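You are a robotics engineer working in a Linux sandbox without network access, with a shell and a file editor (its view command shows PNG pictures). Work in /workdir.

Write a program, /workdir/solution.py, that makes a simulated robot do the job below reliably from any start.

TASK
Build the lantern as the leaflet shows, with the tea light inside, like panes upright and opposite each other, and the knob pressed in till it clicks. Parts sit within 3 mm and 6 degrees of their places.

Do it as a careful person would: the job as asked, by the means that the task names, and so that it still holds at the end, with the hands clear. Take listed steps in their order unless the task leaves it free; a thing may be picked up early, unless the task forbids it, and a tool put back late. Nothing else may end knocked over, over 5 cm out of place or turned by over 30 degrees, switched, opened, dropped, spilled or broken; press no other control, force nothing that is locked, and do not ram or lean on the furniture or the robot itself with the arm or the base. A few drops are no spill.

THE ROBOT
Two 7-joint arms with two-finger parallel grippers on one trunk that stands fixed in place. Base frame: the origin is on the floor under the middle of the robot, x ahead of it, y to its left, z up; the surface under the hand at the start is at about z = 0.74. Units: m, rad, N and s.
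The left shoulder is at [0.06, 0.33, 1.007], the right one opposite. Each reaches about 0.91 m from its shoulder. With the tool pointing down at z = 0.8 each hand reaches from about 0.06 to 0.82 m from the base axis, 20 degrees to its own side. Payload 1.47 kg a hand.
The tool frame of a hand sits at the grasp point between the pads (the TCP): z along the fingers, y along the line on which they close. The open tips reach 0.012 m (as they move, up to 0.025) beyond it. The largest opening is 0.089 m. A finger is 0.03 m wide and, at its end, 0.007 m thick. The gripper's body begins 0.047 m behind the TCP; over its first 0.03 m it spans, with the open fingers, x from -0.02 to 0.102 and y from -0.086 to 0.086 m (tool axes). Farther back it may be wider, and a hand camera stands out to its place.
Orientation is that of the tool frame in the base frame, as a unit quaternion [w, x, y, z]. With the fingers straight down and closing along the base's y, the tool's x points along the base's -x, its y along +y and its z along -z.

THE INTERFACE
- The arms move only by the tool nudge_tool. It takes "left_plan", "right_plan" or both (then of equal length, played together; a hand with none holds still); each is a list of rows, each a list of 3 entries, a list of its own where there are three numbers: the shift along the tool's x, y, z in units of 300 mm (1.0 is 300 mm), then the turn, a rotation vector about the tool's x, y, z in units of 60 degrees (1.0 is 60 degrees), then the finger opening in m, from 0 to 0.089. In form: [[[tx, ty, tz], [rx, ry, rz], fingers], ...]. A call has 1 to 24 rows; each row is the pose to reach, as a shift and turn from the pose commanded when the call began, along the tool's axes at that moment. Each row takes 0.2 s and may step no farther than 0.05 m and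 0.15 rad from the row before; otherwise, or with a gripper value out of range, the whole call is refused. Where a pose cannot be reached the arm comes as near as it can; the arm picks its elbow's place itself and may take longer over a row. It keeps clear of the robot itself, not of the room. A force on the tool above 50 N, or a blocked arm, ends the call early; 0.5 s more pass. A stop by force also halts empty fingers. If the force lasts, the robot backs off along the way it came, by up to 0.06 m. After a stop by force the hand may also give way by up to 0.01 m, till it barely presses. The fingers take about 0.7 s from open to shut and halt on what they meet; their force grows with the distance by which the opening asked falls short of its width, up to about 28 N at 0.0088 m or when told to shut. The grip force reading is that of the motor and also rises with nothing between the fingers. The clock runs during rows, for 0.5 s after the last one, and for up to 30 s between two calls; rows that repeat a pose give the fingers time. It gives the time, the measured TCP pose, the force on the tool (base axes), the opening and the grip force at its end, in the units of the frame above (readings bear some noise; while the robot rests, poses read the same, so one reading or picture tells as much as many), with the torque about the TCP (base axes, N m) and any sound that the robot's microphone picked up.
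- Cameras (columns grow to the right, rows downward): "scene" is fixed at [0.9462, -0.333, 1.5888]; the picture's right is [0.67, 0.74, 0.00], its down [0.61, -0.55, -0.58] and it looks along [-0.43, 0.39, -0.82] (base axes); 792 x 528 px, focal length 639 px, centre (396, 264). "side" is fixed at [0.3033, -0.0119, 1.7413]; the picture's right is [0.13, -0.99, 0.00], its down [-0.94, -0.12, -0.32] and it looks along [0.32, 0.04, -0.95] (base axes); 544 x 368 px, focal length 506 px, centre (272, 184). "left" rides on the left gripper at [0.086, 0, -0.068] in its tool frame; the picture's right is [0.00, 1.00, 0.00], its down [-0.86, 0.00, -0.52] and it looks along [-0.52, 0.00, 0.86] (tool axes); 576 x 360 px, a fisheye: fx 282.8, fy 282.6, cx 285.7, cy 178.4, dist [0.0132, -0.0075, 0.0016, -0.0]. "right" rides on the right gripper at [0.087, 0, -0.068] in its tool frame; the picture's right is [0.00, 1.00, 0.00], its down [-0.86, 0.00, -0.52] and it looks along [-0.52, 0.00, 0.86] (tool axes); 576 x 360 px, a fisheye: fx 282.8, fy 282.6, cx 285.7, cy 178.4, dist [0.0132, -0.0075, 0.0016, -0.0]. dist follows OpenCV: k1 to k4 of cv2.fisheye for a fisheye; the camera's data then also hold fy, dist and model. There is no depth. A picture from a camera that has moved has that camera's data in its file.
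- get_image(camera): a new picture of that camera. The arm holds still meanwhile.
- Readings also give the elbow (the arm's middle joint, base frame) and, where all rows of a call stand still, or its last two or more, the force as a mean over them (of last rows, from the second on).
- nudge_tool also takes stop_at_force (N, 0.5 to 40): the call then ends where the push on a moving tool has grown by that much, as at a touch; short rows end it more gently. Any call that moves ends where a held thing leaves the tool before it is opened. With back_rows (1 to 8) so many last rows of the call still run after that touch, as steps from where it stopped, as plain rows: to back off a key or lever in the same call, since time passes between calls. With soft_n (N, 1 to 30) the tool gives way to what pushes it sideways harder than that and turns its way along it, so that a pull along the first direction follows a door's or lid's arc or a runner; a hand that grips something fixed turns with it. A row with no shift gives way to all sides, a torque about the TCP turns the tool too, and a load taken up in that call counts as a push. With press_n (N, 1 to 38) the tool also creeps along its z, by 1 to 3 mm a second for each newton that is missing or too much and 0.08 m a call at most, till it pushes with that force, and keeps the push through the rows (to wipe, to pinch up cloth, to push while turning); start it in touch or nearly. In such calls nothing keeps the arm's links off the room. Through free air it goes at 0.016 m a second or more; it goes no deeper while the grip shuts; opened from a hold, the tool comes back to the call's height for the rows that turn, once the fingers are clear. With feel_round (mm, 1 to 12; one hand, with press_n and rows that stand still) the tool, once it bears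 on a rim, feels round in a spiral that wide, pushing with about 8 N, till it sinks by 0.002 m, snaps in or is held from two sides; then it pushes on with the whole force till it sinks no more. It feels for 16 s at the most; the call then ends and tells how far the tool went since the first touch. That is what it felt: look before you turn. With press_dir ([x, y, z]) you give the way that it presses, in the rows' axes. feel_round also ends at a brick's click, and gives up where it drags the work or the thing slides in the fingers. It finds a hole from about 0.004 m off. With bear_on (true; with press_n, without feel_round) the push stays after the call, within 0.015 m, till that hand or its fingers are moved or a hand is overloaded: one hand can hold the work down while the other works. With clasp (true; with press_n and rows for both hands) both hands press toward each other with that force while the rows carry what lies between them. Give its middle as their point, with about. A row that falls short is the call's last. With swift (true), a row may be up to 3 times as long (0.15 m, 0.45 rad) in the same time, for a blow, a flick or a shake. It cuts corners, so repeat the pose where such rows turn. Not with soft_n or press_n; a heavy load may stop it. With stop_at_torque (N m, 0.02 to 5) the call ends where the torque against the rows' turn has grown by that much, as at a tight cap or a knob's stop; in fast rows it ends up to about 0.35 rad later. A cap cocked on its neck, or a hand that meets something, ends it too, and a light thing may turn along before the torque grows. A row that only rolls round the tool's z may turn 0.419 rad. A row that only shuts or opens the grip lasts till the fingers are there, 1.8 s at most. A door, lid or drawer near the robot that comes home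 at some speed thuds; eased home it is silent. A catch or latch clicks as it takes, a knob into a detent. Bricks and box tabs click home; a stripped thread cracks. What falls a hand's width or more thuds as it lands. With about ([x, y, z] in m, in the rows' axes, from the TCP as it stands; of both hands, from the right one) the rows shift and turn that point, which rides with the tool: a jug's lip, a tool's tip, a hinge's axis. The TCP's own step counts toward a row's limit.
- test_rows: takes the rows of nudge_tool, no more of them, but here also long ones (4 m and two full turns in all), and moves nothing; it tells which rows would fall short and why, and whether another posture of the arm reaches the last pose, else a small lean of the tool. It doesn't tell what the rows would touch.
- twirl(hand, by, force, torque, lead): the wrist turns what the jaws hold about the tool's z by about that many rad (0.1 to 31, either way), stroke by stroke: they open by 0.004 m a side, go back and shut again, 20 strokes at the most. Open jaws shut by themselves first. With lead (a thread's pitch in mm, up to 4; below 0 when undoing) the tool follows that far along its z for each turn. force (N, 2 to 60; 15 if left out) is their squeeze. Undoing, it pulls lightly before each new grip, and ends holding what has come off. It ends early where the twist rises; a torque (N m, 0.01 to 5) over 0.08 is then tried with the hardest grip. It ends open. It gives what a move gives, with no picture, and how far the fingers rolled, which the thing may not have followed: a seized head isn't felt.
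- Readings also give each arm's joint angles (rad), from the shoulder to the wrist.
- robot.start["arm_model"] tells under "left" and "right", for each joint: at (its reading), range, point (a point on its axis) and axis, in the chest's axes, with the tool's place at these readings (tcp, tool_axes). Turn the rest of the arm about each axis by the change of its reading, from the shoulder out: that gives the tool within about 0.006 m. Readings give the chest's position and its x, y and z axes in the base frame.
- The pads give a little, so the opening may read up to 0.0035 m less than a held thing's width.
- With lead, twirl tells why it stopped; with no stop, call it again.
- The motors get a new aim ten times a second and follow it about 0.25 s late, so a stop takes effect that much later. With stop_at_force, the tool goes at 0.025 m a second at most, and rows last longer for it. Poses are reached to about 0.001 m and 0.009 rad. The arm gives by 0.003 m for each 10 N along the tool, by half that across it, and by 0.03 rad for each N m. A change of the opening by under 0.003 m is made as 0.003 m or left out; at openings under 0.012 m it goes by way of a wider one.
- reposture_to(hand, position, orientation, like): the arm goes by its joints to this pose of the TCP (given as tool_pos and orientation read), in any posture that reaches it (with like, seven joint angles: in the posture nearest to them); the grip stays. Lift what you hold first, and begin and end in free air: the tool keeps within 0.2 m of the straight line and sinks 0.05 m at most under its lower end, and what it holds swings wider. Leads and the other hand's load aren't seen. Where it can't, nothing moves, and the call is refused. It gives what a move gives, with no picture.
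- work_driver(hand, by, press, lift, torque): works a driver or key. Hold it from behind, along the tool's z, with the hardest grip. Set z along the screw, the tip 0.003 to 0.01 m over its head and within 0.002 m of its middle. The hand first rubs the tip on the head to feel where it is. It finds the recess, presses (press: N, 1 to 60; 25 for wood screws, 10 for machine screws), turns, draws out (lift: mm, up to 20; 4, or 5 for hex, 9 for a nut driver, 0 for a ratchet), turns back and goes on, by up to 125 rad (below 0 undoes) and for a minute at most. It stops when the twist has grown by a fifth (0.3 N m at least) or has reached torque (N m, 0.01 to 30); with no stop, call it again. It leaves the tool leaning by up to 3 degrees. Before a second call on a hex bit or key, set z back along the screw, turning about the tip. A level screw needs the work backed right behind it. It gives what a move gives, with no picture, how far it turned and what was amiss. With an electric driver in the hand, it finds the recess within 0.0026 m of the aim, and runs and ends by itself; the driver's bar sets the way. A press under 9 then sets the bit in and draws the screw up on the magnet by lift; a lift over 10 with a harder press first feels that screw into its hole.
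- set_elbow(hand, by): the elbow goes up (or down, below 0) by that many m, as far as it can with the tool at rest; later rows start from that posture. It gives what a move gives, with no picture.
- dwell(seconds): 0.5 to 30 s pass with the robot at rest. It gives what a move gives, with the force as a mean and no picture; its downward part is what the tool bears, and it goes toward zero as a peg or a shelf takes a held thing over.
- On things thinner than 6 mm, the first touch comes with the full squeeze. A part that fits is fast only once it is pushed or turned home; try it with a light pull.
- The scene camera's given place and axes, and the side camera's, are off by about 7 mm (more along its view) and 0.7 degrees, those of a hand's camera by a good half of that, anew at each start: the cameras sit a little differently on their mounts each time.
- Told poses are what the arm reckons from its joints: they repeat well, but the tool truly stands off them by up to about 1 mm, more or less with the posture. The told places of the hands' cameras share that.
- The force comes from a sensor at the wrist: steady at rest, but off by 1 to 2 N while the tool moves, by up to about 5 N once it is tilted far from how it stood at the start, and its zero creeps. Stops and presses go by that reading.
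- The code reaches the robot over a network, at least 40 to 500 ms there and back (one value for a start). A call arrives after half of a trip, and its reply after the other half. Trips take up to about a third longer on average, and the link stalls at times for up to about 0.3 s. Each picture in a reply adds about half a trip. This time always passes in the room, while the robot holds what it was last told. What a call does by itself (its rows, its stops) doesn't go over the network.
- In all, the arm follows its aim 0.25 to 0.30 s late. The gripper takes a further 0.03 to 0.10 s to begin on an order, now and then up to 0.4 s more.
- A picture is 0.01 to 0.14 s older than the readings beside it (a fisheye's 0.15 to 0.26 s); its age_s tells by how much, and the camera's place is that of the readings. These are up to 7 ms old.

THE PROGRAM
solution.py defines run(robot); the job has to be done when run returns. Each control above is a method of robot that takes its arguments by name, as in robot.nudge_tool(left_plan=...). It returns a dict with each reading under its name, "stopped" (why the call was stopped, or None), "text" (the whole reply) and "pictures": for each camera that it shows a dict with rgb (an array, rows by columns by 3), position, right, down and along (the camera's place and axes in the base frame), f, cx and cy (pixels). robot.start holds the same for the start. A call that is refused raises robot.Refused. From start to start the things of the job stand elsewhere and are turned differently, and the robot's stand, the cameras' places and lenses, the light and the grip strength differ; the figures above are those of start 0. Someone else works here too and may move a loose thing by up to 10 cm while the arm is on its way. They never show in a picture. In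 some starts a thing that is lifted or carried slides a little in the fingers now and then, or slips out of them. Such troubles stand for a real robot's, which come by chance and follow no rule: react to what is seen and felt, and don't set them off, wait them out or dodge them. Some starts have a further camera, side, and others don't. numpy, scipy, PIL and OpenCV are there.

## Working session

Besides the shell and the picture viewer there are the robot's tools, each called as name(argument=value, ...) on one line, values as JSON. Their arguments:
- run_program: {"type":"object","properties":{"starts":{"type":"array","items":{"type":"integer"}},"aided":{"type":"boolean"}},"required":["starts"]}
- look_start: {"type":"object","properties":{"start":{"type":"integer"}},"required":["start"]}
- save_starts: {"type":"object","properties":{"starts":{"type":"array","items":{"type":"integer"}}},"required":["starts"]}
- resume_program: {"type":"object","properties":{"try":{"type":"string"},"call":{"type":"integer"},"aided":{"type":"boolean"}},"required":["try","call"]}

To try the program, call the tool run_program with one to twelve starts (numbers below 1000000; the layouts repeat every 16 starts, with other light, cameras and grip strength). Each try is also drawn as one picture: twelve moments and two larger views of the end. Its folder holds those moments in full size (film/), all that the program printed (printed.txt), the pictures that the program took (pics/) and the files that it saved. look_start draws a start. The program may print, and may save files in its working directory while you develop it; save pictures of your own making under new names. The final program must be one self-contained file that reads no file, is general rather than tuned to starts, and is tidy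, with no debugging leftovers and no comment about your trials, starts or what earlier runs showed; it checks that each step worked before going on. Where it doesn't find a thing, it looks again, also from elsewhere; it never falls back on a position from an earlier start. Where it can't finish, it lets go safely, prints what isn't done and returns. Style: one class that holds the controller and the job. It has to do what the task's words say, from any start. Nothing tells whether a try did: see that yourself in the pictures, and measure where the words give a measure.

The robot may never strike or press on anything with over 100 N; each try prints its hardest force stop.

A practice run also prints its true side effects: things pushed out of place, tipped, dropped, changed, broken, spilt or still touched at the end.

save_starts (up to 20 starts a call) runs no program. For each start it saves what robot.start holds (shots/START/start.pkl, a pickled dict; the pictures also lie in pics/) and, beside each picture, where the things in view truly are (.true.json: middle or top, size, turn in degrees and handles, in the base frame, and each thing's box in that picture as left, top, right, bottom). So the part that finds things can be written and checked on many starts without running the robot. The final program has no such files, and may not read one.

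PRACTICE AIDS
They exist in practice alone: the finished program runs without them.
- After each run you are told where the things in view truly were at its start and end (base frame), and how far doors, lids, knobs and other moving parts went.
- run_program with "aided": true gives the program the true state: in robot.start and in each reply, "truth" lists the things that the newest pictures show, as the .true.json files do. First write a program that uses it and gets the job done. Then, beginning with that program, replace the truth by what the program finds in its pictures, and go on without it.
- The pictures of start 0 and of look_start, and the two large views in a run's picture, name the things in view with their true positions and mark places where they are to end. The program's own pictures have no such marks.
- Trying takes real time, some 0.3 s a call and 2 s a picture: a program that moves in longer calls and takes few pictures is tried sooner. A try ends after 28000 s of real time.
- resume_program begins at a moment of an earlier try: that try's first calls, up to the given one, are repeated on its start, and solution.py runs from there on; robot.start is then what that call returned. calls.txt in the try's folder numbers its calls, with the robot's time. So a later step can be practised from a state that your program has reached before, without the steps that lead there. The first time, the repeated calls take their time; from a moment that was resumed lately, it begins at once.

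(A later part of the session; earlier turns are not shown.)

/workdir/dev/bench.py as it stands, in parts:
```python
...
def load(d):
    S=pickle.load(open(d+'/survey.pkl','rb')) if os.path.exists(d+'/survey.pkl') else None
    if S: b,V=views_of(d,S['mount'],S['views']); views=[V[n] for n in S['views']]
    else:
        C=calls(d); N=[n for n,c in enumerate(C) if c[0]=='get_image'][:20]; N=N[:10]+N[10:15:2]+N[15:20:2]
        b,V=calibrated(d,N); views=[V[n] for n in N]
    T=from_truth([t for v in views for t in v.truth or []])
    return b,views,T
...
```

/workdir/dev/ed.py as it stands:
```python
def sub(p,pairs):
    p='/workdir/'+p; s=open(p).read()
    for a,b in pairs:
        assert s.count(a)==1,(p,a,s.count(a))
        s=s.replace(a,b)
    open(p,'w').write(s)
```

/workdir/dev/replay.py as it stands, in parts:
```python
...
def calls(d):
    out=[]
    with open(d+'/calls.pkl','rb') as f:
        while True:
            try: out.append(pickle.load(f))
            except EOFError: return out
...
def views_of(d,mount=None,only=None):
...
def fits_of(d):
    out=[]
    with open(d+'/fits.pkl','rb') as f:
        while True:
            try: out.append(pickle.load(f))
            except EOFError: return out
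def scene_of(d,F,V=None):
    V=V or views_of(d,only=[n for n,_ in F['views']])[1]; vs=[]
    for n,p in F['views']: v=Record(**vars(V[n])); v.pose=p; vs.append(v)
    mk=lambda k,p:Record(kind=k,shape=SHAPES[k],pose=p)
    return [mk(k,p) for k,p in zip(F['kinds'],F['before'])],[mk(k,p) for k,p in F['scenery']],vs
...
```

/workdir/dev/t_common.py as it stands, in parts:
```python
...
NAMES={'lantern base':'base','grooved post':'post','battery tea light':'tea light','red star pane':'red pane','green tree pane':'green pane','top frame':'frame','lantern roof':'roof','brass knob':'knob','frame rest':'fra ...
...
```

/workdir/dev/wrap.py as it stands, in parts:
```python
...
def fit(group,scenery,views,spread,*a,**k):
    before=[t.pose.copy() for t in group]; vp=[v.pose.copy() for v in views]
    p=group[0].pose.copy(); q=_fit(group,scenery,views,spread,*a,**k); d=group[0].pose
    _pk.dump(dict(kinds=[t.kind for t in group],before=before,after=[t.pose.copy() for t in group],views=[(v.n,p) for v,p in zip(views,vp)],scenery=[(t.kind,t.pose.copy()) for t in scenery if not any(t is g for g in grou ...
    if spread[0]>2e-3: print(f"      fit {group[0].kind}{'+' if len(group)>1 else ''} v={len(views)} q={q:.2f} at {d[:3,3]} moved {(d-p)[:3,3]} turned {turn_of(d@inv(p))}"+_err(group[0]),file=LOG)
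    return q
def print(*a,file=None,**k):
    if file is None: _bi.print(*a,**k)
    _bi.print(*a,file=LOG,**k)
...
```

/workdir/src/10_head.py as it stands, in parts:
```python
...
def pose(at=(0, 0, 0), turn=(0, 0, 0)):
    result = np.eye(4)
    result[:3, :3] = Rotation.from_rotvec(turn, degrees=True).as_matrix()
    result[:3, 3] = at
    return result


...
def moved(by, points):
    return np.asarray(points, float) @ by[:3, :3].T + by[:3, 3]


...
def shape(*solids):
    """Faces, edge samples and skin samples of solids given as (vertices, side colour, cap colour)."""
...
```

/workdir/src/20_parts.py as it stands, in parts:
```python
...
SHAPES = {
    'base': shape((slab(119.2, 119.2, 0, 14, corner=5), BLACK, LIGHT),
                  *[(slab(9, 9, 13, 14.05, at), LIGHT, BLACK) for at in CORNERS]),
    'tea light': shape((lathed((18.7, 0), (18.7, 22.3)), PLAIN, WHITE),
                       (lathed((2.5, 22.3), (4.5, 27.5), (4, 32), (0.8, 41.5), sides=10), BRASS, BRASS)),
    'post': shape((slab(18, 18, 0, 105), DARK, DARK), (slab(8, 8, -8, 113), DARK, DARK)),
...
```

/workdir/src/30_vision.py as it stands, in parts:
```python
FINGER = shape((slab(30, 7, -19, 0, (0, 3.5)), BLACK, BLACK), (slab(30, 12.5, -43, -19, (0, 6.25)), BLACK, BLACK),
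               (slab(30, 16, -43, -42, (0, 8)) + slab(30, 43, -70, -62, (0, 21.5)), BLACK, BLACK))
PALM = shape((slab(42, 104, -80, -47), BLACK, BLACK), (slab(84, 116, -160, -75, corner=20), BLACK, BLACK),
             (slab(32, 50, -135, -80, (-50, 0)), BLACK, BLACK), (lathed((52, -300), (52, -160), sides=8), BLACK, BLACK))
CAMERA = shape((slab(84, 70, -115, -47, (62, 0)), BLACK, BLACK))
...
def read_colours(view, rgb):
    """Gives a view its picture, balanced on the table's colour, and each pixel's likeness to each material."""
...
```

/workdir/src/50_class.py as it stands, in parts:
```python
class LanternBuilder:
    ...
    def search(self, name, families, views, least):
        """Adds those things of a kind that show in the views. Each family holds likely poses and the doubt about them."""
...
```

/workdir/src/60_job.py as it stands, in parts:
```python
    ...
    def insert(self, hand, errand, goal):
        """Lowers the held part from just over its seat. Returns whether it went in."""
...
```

```bash
cd /workdir && cat dev/replay.py dev/ed.py dev/lg2.sh dev/track.py; ls; ls dev; df -h . | tail -1
```

```text
from t_common import *
def calls(d):
    out=[]
    with open(d+'/calls.pkl','rb') as f:
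        while True:
            try: out.append(pickle.load(f))
            except EOFError: return out
class Fake:
    Refused=ValueError
    def __init__(s,start): s.start=start
    def get_image(s,camera): return s.pic
def views_of(d,mount=None,only=None):
    C=calls(d); fk=Fake(C[0][2]); b=LanternBuilder(fk); V={}
    if mount: b.mount=mount
    for n,(name,kw,r) in enumerate(C):
        if isinstance(r,str): continue
        if name=='get_image':
            if only is not None and n not in only: continue
            fk.pic=r; v=b.look(kw['camera']); v.rgb=r['pictures'][kw['camera']]['rgb']; v.n=n; v.truth=r.get('truth'); v.tool=b.tool(kw['camera']); V[n]=v
        elif 'left_tool_pos' in r: b.reading=r
    return b,V
def truth_of(s):
    import json
    T=[]
    for f in glob.glob(f'/workdir/shots/{s%16}/pics/*.true.json'):
        j=json.load(open(f)); T+= j if isinstance(j,list) else j.get('things',j.get('truth'))
    return from_truth(T)
def calibrated(d,only=None):
    C=calls(d); N=[n for n,c in enumerate(C) if c[0]=='get_image'][:20]
    fx=d+'/mount.pkl'
    if not os.path.exists(fx):
        b,V=views_of(d,only=N[10:]); T=from_truth([t for v in V.values() for t in v.truth or []]) or truth_of(int(d.split('start')[-1])); base=[t for t in T if t.kind=='base'][0]; m={}
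        for h in HANDS:
            m[h]=np.eye(4); fit([base],[],[v for v in V.values() if v.hand==h],(8,8,0.3,0.1,0.1,4),(14,9,5,3,2,2),mount=m[h])
        pickle.dump(m,open(fx,'wb'))
    return views_of(d,pickle.load(open(fx,'rb')),only)
def fits_of(d):
    out=[]
    with open(d+'/fits.pkl','rb') as f:
        while True:
            try: out.append(pickle.load(f))
            except EOFError: return out
def scene_of(d,F,V=None):
    V=V or views_of(d,only=[n for n,_ in F['views']])[1]; vs=[]
    for n,p in F['views']: v=Record(**vars(V[n])); v.pose=p; vs.append(v)
    mk=lambda k,p:Record(kind=k,shape=SHAPES[k],pose=p)
    return [mk(k,p) for k,p in zip(F['kinds'],F['before'])],[mk(k,p) for k,p in F['scenery']],vs
def fitpic(v,group,scenery,sc=4,r=300,cls=False):
    im=cv2.resize(classpic(v) if cls else (255*(v.rgb[:,:,::-1]/255.)**0.7).astype(np.uint8),None,fx=sc,fy=sc,interpolation=cv2.INTER_CUBIC)
    for t in group:
        P,N,Cc=expected_edges(v,t,group+scenery)
        if len(P)<2: continue
        px=project(v,P); off,lk,_=trace_edges(v,px,N,Cc,4)
        for u,n,o,l in zip(px,N,off,lk):
            f=lambda x:tuple(np.round((x+0.5)*sc-0.5).astype(int).tolist())
            if l>0.3: cv2.line(im,f(u),f(u+o*n),(0,255,255),1)
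            cv2.circle(im,f(u),2,(255,255,0) if l>0.3 else (255,0,255),-1)
    c=project(v,moved(group[0].pose,group[0].shape.middle))*sc
    return cv2.getRectSubPix(im,(2*r,2*r),tuple(map(float,c)))
def state_of(d,n='end'):
    b=LanternBuilder.__new__(LanternBuilder); b.__dict__.update(pickle.load(open(f'/workdir/runs/{d}/state_{n}.pkl','rb')))
    for t in b.things: t.shape=SHAPES[t.kind]
    b.__dict__.setdefault('setbacks',[0]*13)
    return b
def sub(p,pairs):
    p='/workdir/'+p; s=open(p).read()
    for a,b in pairs:
        assert s.count(a)==1,(p,a,s.count(a))
        s=s.replace(a,b)
    open(p,'w').write(s)
#!/bin/bash
# lg2.sh run pattern nth nlines [width]: condensed log from the nth match on
awk -v pat="$2" -v k="$3" '$0~pat{c++} c>=k' /workdir/runs/$1/log.txt | grep -v "^< \(add\|take\|put\|examine\|fetch\|find\)\|^> \(plan\|examine\)\|^= state" | sed -e 's/nudge_tool //; s/ {} / /; s/stopped in row \([0-9]*\).*by as much as.*/STOP\1/; s/  */ /g; s/\[ /[/g; s/ \]/]/g; s/moved.*ERR/ERR/; s/, .press_dir[^]]*\]//; s/ t=[0-9.]*//; s/.stop_at_force.: /saf/' | awk '/ pic /{printf "%s ",$1; next} 1' | cut -c1-${5:-150} | head -$4
# track.py RUN name [thr]: true pose changes of a thing over the run
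from replay import *
d='/workdir/runs/'+sys.argv[1]; C=calls(d); thr=float(sys.argv[3]) if len(sys.argv)>3 else 1.5; last=None
for n,(name,kw,r) in enumerate(C):
    if isinstance(r,str): continue
    for t in r.get('truth') or []:
        if sys.argv[2] in t['name']:
            s=np.r_[np.array(t['centre'])*1000,t.get('tilt') or 0]
            if last is None or abs(s-last).max()>thr: print(n,s,t['yaw']); last=s
build.sh
dev
pics
runs
shots
solution.py
src
start0
view
bench.py
cal0.py
cal1.py
collect1.py
colours.pkl
cover.py
e.py
ed.py
exp_knob.py
exp_mini.py
exp_survey.py
fix0_left.npy
head0.py
kin0.py
kin1.py
knobs.py
lg.sh
lg2.sh
lib0.py
m1.py
meas0.py
mont.py
pics.py
pm.py
pm2.py
replay.py
summ.py
t1.py
t10.py
t11.py
t2.py
t3.py
t4.py
t5.py
t6.py
t7.py
t8.py
t9.py
t_common.py
track.py
vis0.py
wrap.py
/dev/vda        252G  7.6G   74G  10% /
```

```bash
cd /workdir && cat dev/t_common.py; ls runs | tail -32 | tr '\n' ' '; cat dev/t9.py | head -50; python - <<'E'
import sys; sys.path.insert(0,'dev')
import pickle
C=[]
with open('/workdir/runs/'+sorted(__import__('os').listdir('/workdir/runs'))[-1]+'/calls.pkl','rb') as f:
    for i in range(3): C.append(pickle.load(f))
print(C[0][2]['truth'][:3])
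E
```

```text
import sys,pickle,glob,time,os
import numpy as np, cv2
np.set_printoptions(precision=2,suppress=True,linewidth=220)
def loadsrc(g,upto='99'):
    exec(compile(''.join(open(f).read() for f in sorted(glob.glob('/workdir/src/[0-9]*.py')) if os.path.basename(f)[:2]<=upto),'core','exec'),g)
loadsrc(globals(),os.environ.get('UPTO','99'))
NAMES={'lantern base':'base','grooved post':'post','battery tea light':'tea light','red star pane':'red pane','green tree pane':'green pane','top frame':'frame','lantern roof':'roof','brass knob':'knob','frame rest':'frame rest','post block':'post block','pane block':'pane block'}
def from_truth(T):
    out=[]
    for t in T:
        k=NAMES.get(t['name'])
        if not k: continue
        f=SHAPES[k]; c=np.array(t['centre'])*1000
        P=yawed(t['yaw'],c)
        if k=='knob': P=P@pose(turn=(0,t['tilt'],0))
        P=P@pose(-f.middle)
        if any(o.kind==k and norm(o.pose[:3,3]-P[:3,3])<8 for o in out): continue
        out.append(Record(kind=k,shape=f,pose=P,t=t))
    return out
def rawview(f,h=None):
    r=pickle.load(open(f,'rb')); h,pic=list(r['pictures'].items())[0]
    told=np.eye(4); told[:3,:3]=Rotation.from_matrix(np.column_stack([pic['right'],pic['down'],pic['along']])).as_matrix(); told[:3,3]=np.array(pic['position'])*1000
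    fx=os.path.dirname(f)+f'/fix_{h}.npy'; x=np.load(fx) if os.path.exists(fx) else np.zeros(6)
    return Record(told=told,pose=told@pose(x[:3]*1000,np.degrees(x[3:])),focal=np.array([pic['f'],pic['fy']]),centre=np.array([pic['cx'],pic['cy']]),lens=np.r_[np.array(pic['dist'])[::-1],1],rgb=pic['rgb'],r=r,hand=h)
def overlay(v,things,sc=3,crop=None,rgb=None):
    im=(255*((v.rgb if rgb is None else rgb)[:,:,::-1]/255.)**0.7).astype(np.uint8); im=cv2.resize(im,None,fx=sc,fy=sc,interpolation=cv2.INTER_CUBIC)
    for t in things:
        P=moved(t.pose,t.shape.edges[:,:3]); d=P-v.pose[:3,3]; dep,_=cast(things,v.pose[:3,3],unit(d))
        for u in project(v,P[dep>norm(d,axis=1)-0.5]):
            if abs(u).max()<2000: cv2.circle(im,tuple(np.round((u+0.5)*sc-0.5).astype(int).tolist()),1,(255,255,0),-1)
    if crop is not None:
        c=(project(v,np.array(crop[0],float))*sc).astype(int); r=crop[1]
        im=cv2.getRectSubPix(im,(2*r,2*r),tuple(map(float,c)))
    return im
def mont(ims,cols,out='/workdir/view/a.png'):
    H=max(i.shape[0] for i in ims);W=max(i.shape[1] for i in ims); rows=(len(ims)+cols-1)//cols
    o=np.zeros((rows*H,cols*W,3),np.uint8)
    for k,i in enumerate(ims): o[(k//cols)*H:(k//cols)*H+i.shape[0],(k%cols)*W:(k%cols)*W+i.shape[1]]=i
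    cv2.imwrite(out,o)
def fullview(f,nofix=False):
    v=rawview(f); st=v.r['state']; h=v.hand
    if nofix: v.pose=v.told.copy()
    q=st[h+'_orientation']; tool=pose(np.array(st[h+'_tool_pos'])*1000); tool[:3,:3]=Rotation.from_quat(q,scalar_first=True).as_matrix()
    v.tool=tool; v.rig=gripper(tool,st[h+'_width']*1000,False); read_colours(v,v.rgb); return v
PAL=np.array([(80,200,255),(20,60,140),(0,0,255),(0,200,0),(255,255,255),(0,255,255),(90,90,90),(120,0,120)],float)
def classpic(v):
    B=v.belief.copy(); B[...,PLAIN]-=B[...,WHITE]; im=np.clip(B@PAL,0,255).astype(np.uint8); im[v.hidden]=im[v.hidden]//2+np.array([100,30,0],np.uint8); return im
def alltruth(d):
    T0=pickle.load(open(d+'truth.pkl','rb'))
    for f in glob.glob(d+'s[lr]*.pkl')+glob.glob(d+'c[lr]*.pkl'): T0+=pickle.load(open(f,'rb')).get('truth',[])
    return from_truth(T0)
016_start48 017_start37 017_start48 018_start37 019_start37 020_start37 021_start54 021_start57 021_start58 021_start63 022_start64 022_start65 022_start66 022_start67 022_start68 022_start69 022_start70 022_start71 023_start63 023_start64 023_start65 023_start66 023_start69 023_start74 024_start72 024_start73 024_start74 024_start75 024_start76 024_start77 024_start78 024_start79 # for each carry: grasp depth (part above the finger tips), true slide over time, slip
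from replay import *
import re
INV={v:k for k,v in NAMES.items()}
for d in sorted(glob.glob('/workdir/runs/02[134]_*')):
    st=int(d.split('start')[1])
    C=calls(d); L=open(d+'/log.txt').read().split('\n'); b=LanternBuilder(Fake(C[0][2])); out=[]; cur=None
    for i,l in enumerate(L):
        m=re.match(r"> take \['(.*)'\]",l)
        if m: cur=dict(kind=m[1],shut=None,rel=None,s=[])
        if cur is None: continue
        m=re.match(r'#(\d+) ',l)
        if m:
            n=int(m[1]); name,kw,r=C[n]
            if isinstance(r,str): continue
            if name=='nudge_tool':
                b.reading=r; h='left' if 'left_plan' in kw else 'right'
                if cur['shut'] is None and kw[h+'_plan'][0][2]==0: cur.update(shut=n,h=h,t0=r['t'])
                elif cur['shut'] and h==cur['h'] and (kw[h+'_plan'][0][2]>0 or 'stop_at_force' in kw):
                    if cur['s'] and max(x[1] for x in cur['s'])>4: out.append(f"{cur['kind'].split()[-1]} d{cur['d']:.0f} slide "+','.join(f'{x[1]:.0f}@{x[0]:.0f}s' for x in cur['s']))
                    cur=None; continue
            if cur['shut']:
                T=b.tool(cur['h']); c=[np.array(t['centre'])*1000 for t in r.get('truth') or [] if t['name']==INV[cur['kind']]]
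                if c:
                    p=min(c,key=lambda p:norm(p-T[:3,3])); rel=moved(inv(T),p)
                    if cur['rel'] is None: cur['rel']=rel; cur['d']=finger_tip(b.width(cur['h']))-rel[2]+(SHAPES[cur['kind']].high-SHAPES[cur['kind']].middle)[2]
                    s=norm(rel-cur['rel'])
                    if s<80 and (not cur['s'] or abs(s-cur['s'][-1][1])>2): cur['s'].append((r['t']-cur['t0'],s))
        if 'slipped' in l and cur and cur['shut']:
            out.append(f"{cur['kind'].split()[-1]} d{cur.get('d',-1):.0f} OUT@{b.reading['t']-cur['t0']:.0f}s w{b.width(cur['h']):.0f} "+','.join(f'{x[1]:.0f}@{x[0]:.0f}s' for x in cur['s'])); cur=None
    print(d[-11:],f'L{st%16}',' | '.join(out))
[{'name': 'lantern base', 'centre': [0.549, 0.171, 0.747], 'size': [0.12, 0.12, 0.014], 'yaw': 88.0, 'tilt': 0, 'foot_top_z': [0.74, 0.754]}, {'name': 'grooved post', 'centre': [0.749, 0.432, 0.808], 'size': [0.018, 0.018, 0.121], 'yaw': 86.0, 'tilt': 0, 'foot_top_z': [0.748, 0.869]}, {'name': 'grooved post', 'centre': [0.745, 0.38, 0.808], 'size': [0.018, 0.018, 0.121], 'yaw': 176.0, 'tilt': 0, 'foot_top_z': [0.748, 0.869]}]
```

```bash
cd /workdir/dev && cat > gauges.py <<'E'
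# collects first gauges of each put with their truth
from replay import *
INV={v:k for k,v in NAMES.items()}
out=[]
for d in sorted(glob.glob('/workdir/runs/02[2-9]_*')):
    if not os.path.exists(d+'/fits.pkl'): continue
    F=fits_of(d); G=[]; last=None
    for f in F:
        if f['a']==((10,5,2,2),) and 'axes' in f['k'] and f['n']!=last: G.append(f); last=f['n']
    V=views_of(d,only={n for f in G for n,_ in f['views']})[1]
    for f in G:
        g,sc,vs=scene_of(d,f,V); T=[t for v in vs for t in v.truth or []]
        mid=moved(g[0].pose,g[0].shape.middle)
        c=[t for t in T if t['name']==INV[g[0].kind]]; b=[t for t in T if t['name']=='lantern base']
        if not c or not b: continue
        t=min(c,key=lambda t:norm(np.array(t['centre'])*1000-mid))
        base=[s for s in sc if s.kind=='base'][0]
        for v in vs: v.image=v.image.astype(np.float32); v.belief=v.belief.astype(np.float16); del v.rgb
        for s in g+sc: del s.shape
        out.append(dict(d=d[-11:],n=f['n'],part=g[0],sc=sc,vs=vs,axes=f['k']['axes'],t=t,true=np.array(t['centre'])*1000-np.array(b[0]['centre'])*1000+moved(base.pose,(0,0,7)),yaw=t['yaw']-b[0]['yaw']+np.degrees(np.arctan2(base.pose[1,0],base.pose[0,0]))))
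    print(d,len(G),flush=True)
pickle.dump(out,open('/tmp/gauges.pkl','wb'))
E
time python gauges.py; ls -la /tmp/gauges.pkl; free -g
```

```text
/workdir/runs/022_start64 13
/workdir/runs/022_start65 18
/workdir/runs/022_start66 16
/workdir/runs/022_start67 13
/workdir/runs/022_start68 15
               total        used        free      shared  buff/cache   available
Mem:               3           0           3           0           0           3
Swap:              0           0           0bash:  7506 Killed                     python gauges.py

real	1m43.235s
user	0m59.721s
sys	0m32.536s
ls: cannot access '/tmp/gauges.pkl': No such file or directory
```

```bash
cd /workdir/dev && mkdir -p /tmp/g && python - <<'E'
from ed import sub
sub('dev/gauges.py',[("for v in vs: v.image=v.image.astype(np.float32); v.belief=v.belief.astype(np.float16); del v.rgb","for v in vs: del v.image,v.belief,v.truth; v.rig=[('FPC'[[p.shape is x for x in (FINGER,PALM,CAMERA)].index(True)],p.pose) for p in v.rig]"),
("    print(d,len(G),flush=True)\npickle.dump(out,open('/tmp/gauges.pkl','wb'))","    pickle.dump(out,open('/tmp/g/'+d[-11:]+'.pkl','wb')); out=[]; del V"),
("    if not os.path.exists(d+'/fits.pkl'): continue","    if not os.path.exists(d+'/fits.pkl') or os.path.exists('/tmp/g/'+d[-11:]+'.pkl'): continue")])
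E
time python gauges.py; du -sh /tmp/g
cat > gauge_eval.py <<'E'
from t_common import *
RG=dict(F=FINGER,P=PALM,C=CAMERA)
def load(files):
    for f in files:
        for e in pickle.load(open(f,'rb')):
            for t in e['sc']+[e['part']]: t.shape=SHAPES[t.kind]
            for v in e['vs']:
                v.rig=[Record(shape=RG[k],pose=p) for k,p in v.rig]; read_colours(v,v.rgb)
            yield e
            for v in e['vs']: del v.image,v.belief
def err(e,P):
    R=e['axes'][:3,:3]; yaw=np.degrees(np.arctan2(P[1,0],P[0,0]))
    return np.r_[(moved(P,e['part'].shape.middle)-e['true'])@R,(yaw-e['yaw']+45)%90-45]
def cands(e,spread,slides,swings=(0,-9,9)):
    part,axes=e['part'],e['axes']; out=[]
    for slide,swing in itertools.product(slides,swings):
        trial=Record(**{**vars(part),'pose':axes@pose((0,0,slide),(0,swing,0))@inv(axes)@part.pose})
        q=fit([trial],e['sc'],e['vs'],spread,(10,5,2,2),axes=axes)
        out.append((q,slide,swing,trial.pose))
    return out
if __name__=='__main__':
    res=[]
    for e in load(sorted(glob.glob('/tmp/g/*.pkl'))[int(sys.argv[1])::2]):
        k=e['part'].kind; r=dict(d=e['d'],n=e['n'],kind=k,kin=err(e,e['part'].pose),tilt=e['t'].get('tilt'),nv=len(e['vs']))
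        sl=range(0,45 if k in('post','red pane','green pane') else 20,9)
        for nm,sp,ss,sw in (('old',(1,.4,5,.4,2,.4),(0,),(0,)),('new',(1,.4,5,.4,2,.01),sl,(0,-9,9)),('tight',(1,.05,5,.05,2,.01),(0,),(0,))):
            r[nm]=[(q,s,w,err(e,P)) for q,s,w,P in cands(e,sp,ss,sw)]
        res.append(r)
    pickle.dump(res,open(f'/tmp/gres{sys.argv[1]}.pkl','wb'))
E
export OMP_NUM_THREADS=1 OPENBLAS_NUM_THREADS=1; (time python gauge_eval.py 0) 2>&1 | tail -4 & (time python gauge_eval.py 1) 2>&1 | tail -4; wait
```

```text
699M	/tmp/g

real	3m11.068s
user	3m5.668s
sys	0m3.607s

real	4m12.312s
user	4m7.272s
sys	0m3.173s
real	0m47.135s
user	1m25.607s
sys	0m4.048s
```

```bash
cd /workdir/dev && cat > ge2.py <<'E'
from t_common import *
R=sum((pickle.load(open(f'/tmp/gres{i}.pkl','rb')) for i in (0,1)),[])
for kind in ('tea light','post','pane','frame','roof','knob'):
    E=[r for r in R if r['kind'].endswith(kind) and r['d'][:3]!='022' or r['kind'].endswith(kind) and kind!='knob']
    calm=[r for r in E if abs(r['kin'][2])<2.5 and abs(r['kin'][0])<4]
    print(kind,len(E),len(calm))
    rms=lambda X:np.sqrt((np.array(X)**2).mean(0)); mx=lambda X:abs(np.array(X)).max(0)
    def show(nm,X): print(f'  {nm:10s} rms',rms(X),'max',mx(X))
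    show('kin',[r['kin'] for r in calm])
    for nm in ('old','new','tight'): show(nm,[r[nm][0][3] for r in calm])
    for w in (0.5,0.75): show(f'blend{w}',[r['kin']*(1-w)+w*r['new'][0][3] for r in calm])
    print('  q pct',np.percentile([r['new'][0][0] for r in calm],[0,10,50,90]))
    for pen in (0.02,0.05,0.1):
        pick=lambda r:max(r['new'],key=lambda c:c[0]-pen*bool(c[1] or c[2]))
        show(f'best{pen}',[pick(r)[3] for r in calm])
    for r in E:
        if not any(r is c for c in calm):
            c=max(r['new'],key=lambda c:c[0]-0.05*bool(c[1] or c[2])); print('    ',r['d'],r['n'],'kin',r['kin'],'tilt',r['tilt'],f"q0 {r['new'][0][0]:.2f} best {c[0]:.2f}",c[1],c[2],c[3])
E
python ge2.py
```

```text
tea light 17 17
  kin        rms [ 0.76  0.48  0.8  22.8 ] max [ 1.99  0.9   1.6  35.05]
  old        rms [ 0.77  0.57  0.94 22.8 ] max [ 1.26  1.08  1.57 35.03]
  new        rms [ 0.78  0.57  0.95 22.8 ] max [ 1.27  1.08  1.62 35.05]
  tight      rms [ 1.03  0.48  1.04 22.8 ] max [ 2.74  0.84  1.96 35.06]
  blend0.5   rms [ 0.63  0.48  0.53 22.8 ] max [ 1.32  0.83  0.94 35.05]
  blend0.75  rms [ 0.68  0.52  0.69 22.8 ] max [ 1.11  0.96  1.18 35.05]
  q pct [0.31 0.35 0.43 0.53]
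  best0.02   rms [ 0.76  0.59  1.31 22.8 ] max [ 1.44  1.08  3.92 35.05]
  best0.05   rms [ 0.85  0.58  1.33 22.81] max [ 1.44  1.08  3.92 35.05]
  best0.1    rms [ 0.85  0.58  1.33 22.81] max [ 1.44  1.08  3.92 35.05]
post 157 144
  kin        rms [0.81 0.78 0.92 0.67] max [3.32 1.98 2.45 2.01]
  old        rms [0.67 0.73 1.39 0.66] max [1.9  2.69 6.09 1.89]
  new        rms [0.68 0.73 1.42 0.67] max [1.9  2.73 6.14 2.02]
  tight      rms [0.69 0.71 1.64 0.67] max [ 2.65  1.92 10.79  2.03]
  blend0.5   rms [0.65 0.73 0.97 0.67] max [2.02 2.03 3.79 2.02]
  blend0.75  rms [0.63 0.72 1.17 0.67] max [1.58 2.38 4.82 2.02]
  q pct [0.42 0.56 0.76 0.87]
  best0.02   rms [0.68 0.74 3.26 0.67] max [ 1.9   2.73 35.16  2.01]
  best0.05   rms [0.68 0.74 1.34 0.67] max [1.9  2.73 5.72 2.02]
  best0.1    rms [0.68 0.73 1.42 0.67] max [1.9  2.73 6.14 2.02]
     024_start78 710 kin [-0.84 -1.64 -2.82 -2.69] tilt 179 q0 0.44 best 0.44 0 0 [-2.11 -1.57 -6.67 -2.69]
     024_start78 720 kin [-1.53 -0.82  3.06 -2.43] tilt 179 q0 0.45 best 0.51 0 -9 [-1.81 -2.   -4.93 -2.38]
     024_start78 726 kin [-1.23 -0.87  4.58 -2.06] tilt 179 q0 0.42 best 0.42 0 0 [-1.53 -0.7   6.81 -2.06]
     024_start78 732 kin [-1.68 -1.45  6.66 -3.23] tilt 179 q0 0.46 best 0.46 0 0 [-1.85 -1.62  1.88 -3.23]
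     024_start78 760 kin [-1.25 -2.19 -4.77 -2.55] tilt 179 q0 0.47 best 0.47 0 0 [-1.98 -1.49 -6.33 -2.54]
     024_start78 770 kin [-2.14 -0.38 -6.06 -0.92] tilt 179 q0 0.43 best 0.43 0 0 [-0.93 -0.84 -3.39 -0.92]
     024_start78 792 kin [-2.1  -1.79 -3.41 -0.06] tilt 179 q0 0.65 best 0.65 0 0 [ 0.43 -1.06  0.35 -0.06]
     024_start78 819 kin [-1.7  -0.05 -4.13 -0.34] tilt 179 q0 0.48 best 0.48 0 0 [-0.13  0.04 -1.9  -0.34]
     024_start78 845 kin [-2.37 -0.7  -5.11 -0.25] tilt 180 q0 0.52 best 0.52 0 0 [-0.74 -0.77 -3.38 -0.24]
     024_start78 854 kin [-1.3  -1.88 -4.16  0.35] tilt 180 q0 0.54 best 0.54 0 0 [-0.58 -1.74 -0.73  0.35]
     024_start78 868 kin [-1.73 -1.85 -4.25 -1.1 ] tilt 179 q0 0.47 best 0.47 0 0 [-1.36 -1.47  0.22 -1.11]
     024_start77 87 kin [  2.49   0.64 -27.66  -0.04] tilt 2 q0 0.65 best 0.87 27 -9 [ 1.21  0.87  5.25 -0.05]
     024_start79 216 kin [  1.08   1.39 -15.95   0.35] tilt 0 q0 0.63 best 0.80 18 0 [ 0.22  0.73 -0.8   0.35]
pane 58 45
  kin        rms [0.76 0.8  1.46 0.54] max [1.6  1.82 2.48 1.12]
  old        rms [0.63 0.75 1.39 0.77] max [1.29 1.6  2.5  2.65]
  new        rms [0.64 0.69 1.42 0.54] max [1.3  1.38 2.5  1.12]
  tight      rms [0.62 0.76 1.43 0.54] max [1.28 1.57 2.55 1.12]
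  blend0.5   rms [0.61 0.72 1.4  0.54] max [1.45 1.45 2.29 1.12]
  blend0.75  rms [0.6  0.7  1.4  0.54] max [1.37 1.42 2.34 1.12]
  q pct [0.75 0.77 0.84 0.89]
  best0.02   rms [0.63 0.72 1.43 0.54] max [1.3  1.38 2.5  1.12]
  best0.05   rms [0.64 0.69 1.42 0.54] max [1.3  1.38 2.5  1.12]
  best0.1    rms [0.64 0.69 1.42 0.54] max [1.3  1.38 2.5  1.12]
     022_start70 245 kin [-0.01  0.22 -3.5   0.01] tilt 0 q0 0.91 best 0.91 0 0 [ 0.17 -0.42 -1.44  0.01]
     022_start70 297 kin [  0.1   -0.34 -23.35   0.13] tilt 0 q0 0.90 best 0.90 0 0 [-0.56 -0.44 -1.16  0.13]
     024_start74 302 kin [  2.54  -0.73 -13.76   0.16] tilt 0 q0 0.87 best 0.87 0 0 [-0.27 -0.43 -0.6   0.16]
     024_start74 327 kin [  0.33  -0.48 -15.16   0.67] tilt 0 q0 0.85 best 0.85 0 0 [-0.18  0.06 -1.41  0.67]
     024_start76 193 kin [-0.51 -1.   -3.81 -0.15] tilt 0 q0 0.84 best 0.84 0 0 [-0.32 -0.56 -1.16 -0.15]
     022_start65 322 kin [ 1.01 -0.15 -2.63 -0.37] tilt 0 q0 0.88 best 0.88 0 0 [ 0.63 -0.22 -1.11 -0.37]
     022_start65 347 kin [ 0.92 -1.31 -2.7  -0.53] tilt 0 q0 0.80 best 0.80 0 0 [ 0.32 -0.79 -2.01 -0.53]
     022_start67 214 kin [ 0.09  0.49 -6.72  0.3 ] tilt 1 q0 0.83 best 0.83 0 0 [-1.2   0.97 -1.35  0.3 ]
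     022_start67 237 kin [  2.05   0.36 -21.47  -0.22] tilt 0 q0 0.77 best 0.91 9 9 [ 0.72  0.75 -1.65 -0.23]
     024_start75 206 kin [-0.67  0.76 -2.59  0.17] tilt 0 q0 0.85 best 0.85 0 0 [-1.15  0.3  -1.87  0.17]
     024_start75 285 kin [ -0.5   -0.48 -11.61   0.2 ] tilt 0 q0 0.89 best 0.89 0 0 [ 0.19 -0.43 -1.46  0.19]
     024_start77 314 kin [-0.19  0.11 -9.66 -1.41] tilt 1 q0 0.96 best 0.96 0 0 [-0.86 -0.61 -1.47 -1.41]
     024_start79 301 kin [ 0.33 -0.64 -5.84  0.47] tilt 0 q0 0.83 best 0.83 0 0 [ 0.83 -0.67 -1.27  0.47]
frame 94 94
  kin        rms [2.01 3.03 0.84 2.86] max [3.75 6.88 2.   6.26]
  old        rms [1.94 2.97 0.84 2.87] max [3.19 6.56 1.87 6.25]
  new        rms [1.94 2.97 0.85 2.86] max [3.18 6.56 1.9  6.24]
  tight      rms [1.91 3.03 0.9  2.86] max [3.19 6.83 2.07 6.24]
  blend0.5   rms [1.96 3.   0.82 2.86] max [3.46 6.62 1.76 6.25]
  blend0.75  rms [1.95 2.98 0.83 2.86] max [3.32 6.59 1.78 6.24]
  q pct [0.36 0.42 0.5  0.76]
  best0.02   rms [1.94 2.97 0.85 2.86] max [3.18 6.56 1.9  6.24]
  best0.05   rms [1.94 2.97 0.85 2.86] max [3.18 6.56 1.9  6.24]
  best0.1    rms [1.94 2.97 0.85 2.86] max [3.18 6.56 1.9  6.24]
roof 24 19
  kin        rms [0.74 0.78 1.07 0.47] max [1.76 1.62 2.32 1.36]
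  old        rms [0.58 0.81 0.81 0.45] max [1.21 1.83 1.47 1.14]
  new        rms [0.57 0.83 0.81 0.47] max [1.2  1.83 1.44 1.36]
  tight      rms [0.59 0.78 0.79 0.47] max [1.17 1.57 1.46 1.36]
  blend0.5   rms [0.58 0.79 0.67 0.47] max [1.07 1.59 1.5  1.36]
  blend0.75  rms [0.55 0.81 0.66 0.47] max [1.04 1.71 1.32 1.36]
  q pct [0.5  0.52 0.75 0.85]
  best0.02   rms [0.57 0.83 0.81 0.47] max [1.2  1.83 1.44 1.36]
  best0.05   rms [0.57 0.83 0.8  0.47] max [1.2  1.83 1.44 1.36]
  best0.1    rms [0.57 0.83 0.81 0.47] max [1.2  1.83 1.44 1.36]
     022_start70 344 kin [-0.03 -0.72 -6.72  0.21] tilt 0 q0 0.77 best 0.77 0 0 [ 0.63 -0.15 -1.2   0.21]
     022_start69 879 kin [-0.05 -1.07  2.62 -1.06] tilt 0 q0 0.53 best 0.53 0 0 [-0.12 -0.68  1.88 -1.06]
     022_start69 906 kin [-1.89 -1.4  -2.99  1.21] tilt 1 q0 0.51 best 0.51 0 0 [-0.82 -0.89 -4.47  1.18]
     022_start69 915 kin [ 0.29 -1.94 -4.1   0.53] tilt 3 q0 0.59 best 0.59 0 0 [-0.45 -2.15 -3.16  0.55]
     023_start64 107 kin [ 2.    0.84  2.83 -0.22] tilt 1 q0 0.74 best 0.74 0 0 [ 4.    1.26  1.99 -0.22]
knob 71 57
  kin        rms [2.1  1.31 1.03 9.09] max [ 3.92  4.55  2.38 17.26]
  old        rms [2.17 1.29 1.29 9.08] max [ 4.97  4.65  6.46 17.31]
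  new        rms [2.12 1.3  1.3  9.09] max [ 4.94  4.65  6.42 17.26]
  tight      rms [2.24 1.31 2.84 9.08] max [ 6.17  4.62 19.91 17.26]
  blend0.5   rms [2.05 1.28 1.05 9.09] max [ 4.01  4.6   4.   17.26]
  blend0.75  rms [2.07 1.29 1.15 9.09] max [ 4.1   4.62  5.21 17.26]
  q pct [0.   0.04 0.5  0.69]
  best0.02   rms [2.1  1.31 4.37 9.09] max [ 4.94  4.67 23.01 17.27]
  best0.05   rms [2.02 1.31 3.7  9.09] max [ 4.94  4.65 23.01 17.26]
  best0.1    rms [2.11 1.31 1.31 9.08] max [ 4.94  4.65  6.42 17.26]
     023_start65 125 kin [2.64 0.28 2.51 0.32] tilt 4 q0 0.56 best 0.62 0 -9 [1.95 0.2  2.22 0.28]
     023_start65 130 kin [8.14 0.7  2.69 0.72] tilt 12 q0 0.63 best 0.63 0 0 [6.4  0.51 1.15 0.64]
     023_start65 154 kin [6.93 1.67 1.52 6.81] tilt 1 q0 0.33 best 0.41 9 9 [4.91 1.14 4.03 6.79]
     023_start65 161 kin [6.97 1.26 3.23 7.22] tilt 6 q0 0.61 best 0.61 0 0 [6.16 1.12 4.06 7.22]
     023_start65 164 kin [6.7  0.96 3.72 7.36] tilt 6 q0 0.43 best 0.55 9 0 [6.62 0.81 3.69 7.38]
     023_start65 172 kin [7.7  1.52 5.11 8.2 ] tilt 13 q0 0.60 best 0.70 9 -9 [6.27 0.59 6.61 8.2 ]
     023_start65 177 kin [6.29 0.54 6.78 7.69] tilt 13 q0 0.58 best 0.58 0 0 [7.05 0.53 5.4  7.69]
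     023_start65 182 kin [5.73 0.61 5.87 7.43] tilt 13 q0 0.49 best 0.59 9 -9 [ 4.33 -0.11  9.3   7.44]
     024_start76 384 kin [-4.71  0.06 -0.86  4.37] tilt 5 q0 0.15 best 0.15 0 0 [-2.97 -0.07 -0.79  4.38]
     024_start76 387 kin [-4.25 -0.11 -0.72  4.35] tilt 5 q0 0.04 best 0.04 0 0 [-4.24 -0.1  -0.91  4.35]
     024_start76 396 kin [-4.13 -0.75 -1.07  3.47] tilt 5 q0 0.10 best 0.10 0 0 [-3.98 -0.81 -0.98  3.47]
     024_start76 409 kin [-4.35 -0.74 -0.8   3.56] tilt 5 q0 0.07 best 0.07 0 0 [-4.21 -0.73 -1.07  3.56]
     024_start76 412 kin [-4.38 -1.13 -1.45  3.62] tilt 5 q0 0.06 best 0.06 0 0 [-3.97 -1.   -1.24  3.62]
     024_start76 447 kin [-4.03 -1.19 -1.23  3.96] tilt 5 q0 0.04 best 0.04 0 0 [-2.8  -1.35 -1.68  3.96]
```

```bash
cd /workdir && for r in 023_start65 024_start76; do echo $r; awk '/> put \[.*knob/{p=1} p' runs/$r/log.txt | grep "fit base+" | sed -e 's/  */ /g' | cut -c1-170 | head -12; done; echo; cat runs/02[34]_*/log.txt | grep "fit base+ v=1" | awk 'NR%2==1' | python -c "
import sys,re,numpy as np
R=[]
for l in sys.stdin:
    q=float(re.search(r'q=([\d.]+)',l)[1]); m=[float(x) for x in re.search(r'moved \[(.*?)\]',l)[1].split()]; t=[float(x) for x in re.search(r'turned \[(.*?)\]',l)[1].split()]
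    e=re.search(r'ERR \[(.*?)\] yaw (\S+)',l)
    if e: R.append([q,np.hypot(*m[:2]),abs(t[2]),np.hypot(*[float(x) for x in e[1].split()][:2]),abs(float(e[2]))])
R=np.array(R)
for lo,hi in ((0,.3),(.3,.4),(.4,.5),(.5,.6),(.6,.7),(.7,.8),(.8,1)):
    s=R[(R[:,0]>=lo)&(R[:,0]<hi)]
    if len(s): print(lo,hi,len(s),'moved',np.percentile(s[:,1],[50,90,100]).round(1),'err',np.percentile(s[:,3],[50,90,100]).round(1),'yawerr',np.percentile(s[:,4],[50,90,100]).round(1))
"
```

```text
023_start65
 fit base+ v=1 q=0.92 at [512.19 87.43 740.69] moved [ 0.4 -0.08 0.69] turned [ 0.04 -0.02 -0.07] ERR [0.19 0.43 0.72] yaw -0.6 tilt 0.0/0
 fit base+ v=1 q=0.97 at [511.47 87.49 739.92] moved [-0.72 0.05 -0.77] turned [ 0.18 -0.15 -0.11] ERR [-0.55 0.46 -0.05] yaw -0.7 tilt 0.3/0
 fit base+ v=1 q=0.94 at [512.21 87.55 740.71] moved [0.02 0.12 0.71] turned [ 0. -0. 0.02] ERR [0.21 0.55 0.74] yaw -0.6 tilt 0.0/0
 fit base+ v=1 q=0.97 at [511.43 87.19 740.3 ] moved [-0.78 -0.36 -0.41] turned [ 0.23 -0.13 -0.01] ERR [-0.58 0.17 0.32] yaw -0.6 tilt 0.3/0
 fit base+ v=1 q=0.93 at [512.78 88.09 740.63] moved [0.56 0.54 0.63] turned [ 0.02 -0. 0.04] ERR [0.78 1.08 0.66] yaw -0.5 tilt 0.0/0
 fit base+ v=1 q=0.97 at [511.83 87.9 740.24] moved [-0.95 -0.19 -0.39] turned [0.24 0. 0.08] ERR [-0.17 0.87 0.27] yaw -0.4 tilt 0.3/0
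 fit base+ v=1 q=0.90 at [510.25 87.84 741.03] moved [-2.53 -0.24 1.03] turned [ 0.01 0.01 -0.16] ERR [-1.75 0.84 1.06] yaw -0.7 tilt 0.0/0
 fit base+ v=1 q=0.98 at [509.5 87.25 740.51] moved [-0.75 -0.59 -0.53] turned [ 0.06 -0.19 0.07] ERR [-2.52 0.25 0.53] yaw -0.6 tilt 0.2/0
 fit base+ v=1 q=0.80 at [507.42 91.7 741.7 ] moved [-2.83 3.85 1.7 ] turned [ 0.01 -0.02 0.48] ERR [-4.59 4.69 1.73] yaw -0.2 tilt 0.0/0
 fit base+ v=1 q=0.96 at [506.51 91.91 740.26] moved [-0.91 0.21 -1.44] turned [ 0.27 -0.18 -0.35] ERR [-5.52 4.87 0.29] yaw -0.6 tilt 0.3/0
 fit base+ v=1 q=0.89 at [507.79 91.63 740.56] moved [ 0.37 -0.06 0.56] turned [-0.01 -0.02 -0.24] ERR [-4.22 4.64 0.58] yaw -0.4 tilt 0.0/0
 fit base+ v=1 q=0.94 at [506.51 91.86 740.21] moved [-1.28 0.23 -0.34] turned [ 0.24 -0.17 -0.15] ERR [-5.52 4.83 0.24] yaw -0.6 tilt 0.3/0
024_start76
 fit base+ v=1 q=0.36 at [461.07 -60.95 738.63] moved [ 0.03 2.04 -1.37] turned [-0.08 0.09 0.54] ERR [ 0.09 4.06 -1.35] yaw 1.0 tilt 0.1/0
 fit base+ v=1 q=0.60 at [461.13 -65.86 738.64] moved [ 0.05 -4.91 0.01] turned [-0.18 0.06 -0.69] ERR [ 0.14 -0.83 -1.34] yaw 0.4 tilt 0.3/0
 fit base+ v=1 q=0.24 at [460.65 -60.48 740.26] moved [-0.42 0.47 0.26] turned [-0.03 0.01 -3.52] ERR [-1.34 4.52 0.28] yaw -2.5 tilt 0.0/0
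 fit base+ v=1 q=0.58 at [461.14 -65.95 737.85] moved [ 0.06 -5.01 -2.15] turned [-0.21 0.05 -0.68] ERR [-0.85 -0.93 -2.12] yaw 0.4 tilt 0.2/0
 fit base+ v=1 q=0.23 at [460.6 -61.74 738.98] moved [-0.47 -0.8 -1.02] turned [ 0. 0.05 -1.06] ERR [-1.39 3.26 -0.99] yaw -0.0 tilt 0.0/0
 fit base+ v=1 q=0.51 at [461.18 -66. 737.84] moved [ 0.11 -5.05 -2.16] turned [-0.24 0.04 -0.71] ERR [-0.81 -0.97 -2.14] yaw 0.3 tilt 0.2/0
 fit base+ v=1 q=0.22 at [461.06 -61.98 740.85] moved [-0.01 -1.04 0.85] turned [-0.02 -0.02 0.57] ERR [-0.94 3.02 0.88] yaw 1.6 tilt 0.0/0
 fit base+ v=1 q=0.58 at [461.2 -66.27 737.51] moved [ 0.13 -5.32 -2.49] turned [-0.27 -0.09 -0.7 ] ERR [-0.81 -1.23 -2.46] yaw 0.3 tilt 0.3/0
 fit base+ v=1 q=0.13 at [461.11 -61.84 739.38] moved [ 0.04 -0.9 -0.62] turned [-0.01 0.02 -0.54] ERR [-0.88 3.16 -0.6 ] yaw 0.5 tilt 0.0/0
 fit base+ v=1 q=0.52 at [461.19 -66.19 737.6 ] moved [ 0.11 -5.25 -2.4 ] turned [-0.25 -0.05 -0.65] ERR [-0.82 -1.16 -2.37] yaw 0.4 tilt 0.3/0
 fit base+ v=1 q=0.22 at [461.13 -60.63 740.41] moved [0.06 0.31 0.41] turned [-0.03 0.06 -5.34] ERR [-0.86 4.37 0.44] yaw -4.3 tilt 0.1/0
 fit base+ v=1 q=0.56 at [461.32 -66.28 737.83] moved [ 0.25 -5.33 -2.17] turned [-0.15 0.05 -0.62] ERR [-0.67 -1.26 -2.14] yaw 0.4 tilt 0.2/0

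0 0.3 27 moved [1.  2.8 4.6] err [ 3.3  6.7 22.1] yawerr [1.2 3.5 5.2]
0.3 0.4 4 moved [1.9 2.1 2.1] err [1.8 3.5 4.1] yawerr [3.6 4.5 4.8]
0.4 0.5 7 moved [1.  1.3 1.4] err [ 7.9  9.5 10.2] yawerr [0.7 1.5 1.7]
0.5 0.6 5 moved [0.4 1.4 1.4] err [0.9 5.8 8.9] yawerr [0.4 0.9 1. ]
0.6 0.7 18 moved [0.9 1.8 6.1] err [1.2 6.5 8.5] yawerr [0.4 0.7 1.4]
0.7 0.8 61 moved [0.7 2.5 3.4] err [1.2 2.1 6.6] yawerr [0.3 0.7 1.6]
0.8 1 205 moved [0.9 2.4 9.7] err [1.1 2.6 6.6] yawerr [0.3 0.6 1.1]
```

```bash
cd /workdir/dev && cat > ge3.py <<'E'
from t_common import *
R=sum((pickle.load(open(f'/tmp/gres{i}.pkl','rb')) for i in (0,1)),[])
R=[r for r in R if r['d'] not in ('024_start78','024_start72')]
for kind in ('tea light','post','pane','frame','roof','knob'):
    E=[r for r in R if r['kind'].endswith(kind) and abs(r['kin'][2])<2.5 and abs(r['kin'][0])<4 and (kind!='knob' or r['d'][:3]=='024' and r['d']!='024_start76')]
    pick=lambda r:max(r['new'],key=lambda c:c[0]-0.1*bool(c[1] or c[2]))
    K=np.array([r['kin'] for r in E]); N=np.array([pick(r)[3] for r in E])
    print(kind,len(E),'kin mean',K.mean(0),'sd',K.std(0),'| new mean',N.mean(0),'sd',N.std(0),'max',abs(N).max(0))
    if kind in('frame',):
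        for r in E:
            if abs(pick(r)[3][:2]).max()>2: print('   ',r['d'],r['n'],r['kin'],pick(r)[3],round(pick(r)[0],2))
E
python ge3.py | cut -c1-200 | head -30
```

```text
tea light 15 kin mean [ 0.18 -0.27  0.17 -7.93] sd [ 0.58  0.42  0.81 21.69] | new mean [ 0.17 -0.23 -0.2  -7.9 ] sd [ 0.81  0.54  1.36 21.72] max [ 1.44  1.08  3.92 35.05]
post 79 kin mean [ 0.21 -0.04 -0.34  0.07] sd [0.7  0.63 0.84 0.56] | new mean [ 0.1   0.09 -0.82  0.07] sd [0.61 0.5  0.68 0.56] max [1.35 1.05 2.71 1.34]
pane 43 kin mean [ 0.33 -0.13 -1.34  0.14] sd [0.69 0.81 0.54 0.53] | new mean [-0.18 -0.03 -1.36  0.14] sd [0.59 0.7  0.46 0.53] max [1.3  1.38 2.5  1.12]
frame 94 kin mean [-1.59 -2.61 -0.47 -2.45] sd [1.24 1.54 0.69 1.48] | new mean [-1.67 -2.54 -0.59 -2.45] sd [1.   1.54 0.61 1.48] max [3.18 6.56 1.9  6.24]
    022_start69 292 [-1.59 -3.67  0.58 -1.23] [-1.47 -2.53 -0.35 -1.23] 0.68
    022_start69 297 [-1.94 -3.57  0.34 -2.36] [-2.13 -3.21 -1.02 -2.41] 0.55
    022_start69 304 [-2.64 -3.47 -0.39 -2.37] [-2.4  -3.69 -0.26 -2.38] 0.5
    022_start69 310 [-1.16 -2.65 -1.16 -1.18] [-1.55 -2.58 -1.19 -1.18] 0.59
    022_start69 318 [-2.09 -2.85 -0.89 -2.07] [-2.1  -2.76 -0.68 -2.07] 0.58
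    022_start69 323 [-1.71 -1.98  0.46 -1.91] [-1.62 -2.38  0.2  -1.91] 0.51
    022_start69 332 [-2.23 -3.32 -0.56 -2.53] [-1.8  -2.93 -0.6  -2.53] 0.54
    022_start69 340 [-1.9  -4.4  -0.48 -2.82] [-2.22 -4.36 -0.48 -2.83] 0.43
    022_start69 345 [-2.47 -3.62 -1.41 -3.45] [-2.43 -3.61 -1.3  -3.46] 0.5
    022_start69 352 [-2.05 -3.59  0.59 -3.57] [-2.06 -3.41  0.11 -3.57] 0.44
    022_start69 359 [-1.83 -3.91 -1.79 -3.7 ] [-2.2  -4.14 -1.68 -3.71] 0.52
    022_start69 365 [-3.19 -4.32 -0.64 -3.46] [-2.59 -4.33 -1.17 -3.45] 0.47
    022_start69 372 [-1.29 -3.98 -1.54 -3.19] [-1.75 -3.79 -1.21 -3.2 ] 0.49
    022_start69 378 [-2.13 -3.38  0.37 -3.04] [-1.73 -3.31 -0.15 -3.03] 0.47
    022_start69 386 [-1.8  -3.12 -0.3  -3.29] [-1.95 -3.22 -0.67 -3.3 ] 0.5
    022_start69 394 [-1.6  -3.22 -1.3  -2.84] [-1.83 -3.17 -0.89 -2.83] 0.5
    022_start69 399 [-2.38 -3.3  -0.79 -2.9 ] [-2.22 -3.29 -1.17 -2.92] 0.5
    022_start69 406 [-1.86 -3.95 -1.33 -3.23] [-1.77 -4.05 -1.13 -3.22] 0.48
    022_start69 412 [-1.44 -3.75 -0.82 -3.58] [-1.64 -3.85 -1.36 -3.58] 0.5
    022_start69 421 [-1.64 -3.24 -1.19 -3.33] [-1.64 -3.14 -1.24 -3.34] 0.51
    022_start69 429 [-2.59 -4.24 -1.09 -4.14] [-2.33 -4.5  -1.15 -4.14] 0.49
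    022_start69 434 [-1.88 -4.1  -0.72 -4.55] [-1.9  -3.99 -1.13 -4.54] 0.43
    022_start69 441 [-1.04 -3.59 -1.94 -3.96] [-1.04 -3.44 -1.46 -3.95] 0.47
    022_start69 448 [-2.1  -3.86 -1.08 -4.61] [-2.34 -3.85 -1.18 -4.61] 0.46
    022_start69 456 [-1.78 -5.24 -1.27 -4.53] [-1.75 -5.02 -1.32 -4.54] 0.43
    022_start69 465 [-2.53 -4.54 -0.22 -5.29] [-2.24 -4.87 -0.21 -5.29] 0.4
```

```bash
cd /workdir && grep -v "^height\|^placed\|^knob" runs/022_start69/printed.txt | head -20; grep "^placed" runs/022_start69/printed.txt | head -12; dev/lg2.sh 022_start69 "> put ..frame" 1 28 170
```

```text
Setback: the frame does not go in.
Setback: the frame does not go in.
Setback: the frame does not go in.
Setback: the frame does not go in.
Setback: the frame does not go in.
Setback: the frame does not go in.
Setback: the frame does not go in.
Setback: the knob is not where it was seen.
Setback: the knob is not where it was seen.
Setback: the knob is not where it was seen.
Setback: the knob is not where it was seen.
Setback: the knob is not where it was seen.
Setback: the knob could not be grasped as it lay.
Setback: no knob is to be seen.
Setback: the knob could not be grasped as it lay.
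Not done: knob, click of the knob.
real 3655 cpu 700
placed tea light 0.76 [ 0.5 -0.6 -0.8]
placed post 0.94 [ 0.2 -0.1  0.5]
placed post 0.88 [ 0.4 -0.4 -0.1]
placed post 0.91 [-0.5 -0.5 -0. ]
placed post 0.9 [-0.2 -0.1  0.1]
placed red pane 0.57 [ 2.3 -0.8 -0.3]
placed red pane 0.55 [ 0.4 -0.1 -0.3]
placed green pane 0.65 [-0.7 -0.  -1.7]
placed green pane 0.72 [0.1 3.  1.3]
placed frame 0.39 [-0.8  0.9  2.7]
placed roof 0.93 [-0.4  0.3  3. ]
placed knob 0.0 [-0.9 -1.5  8.5]
```

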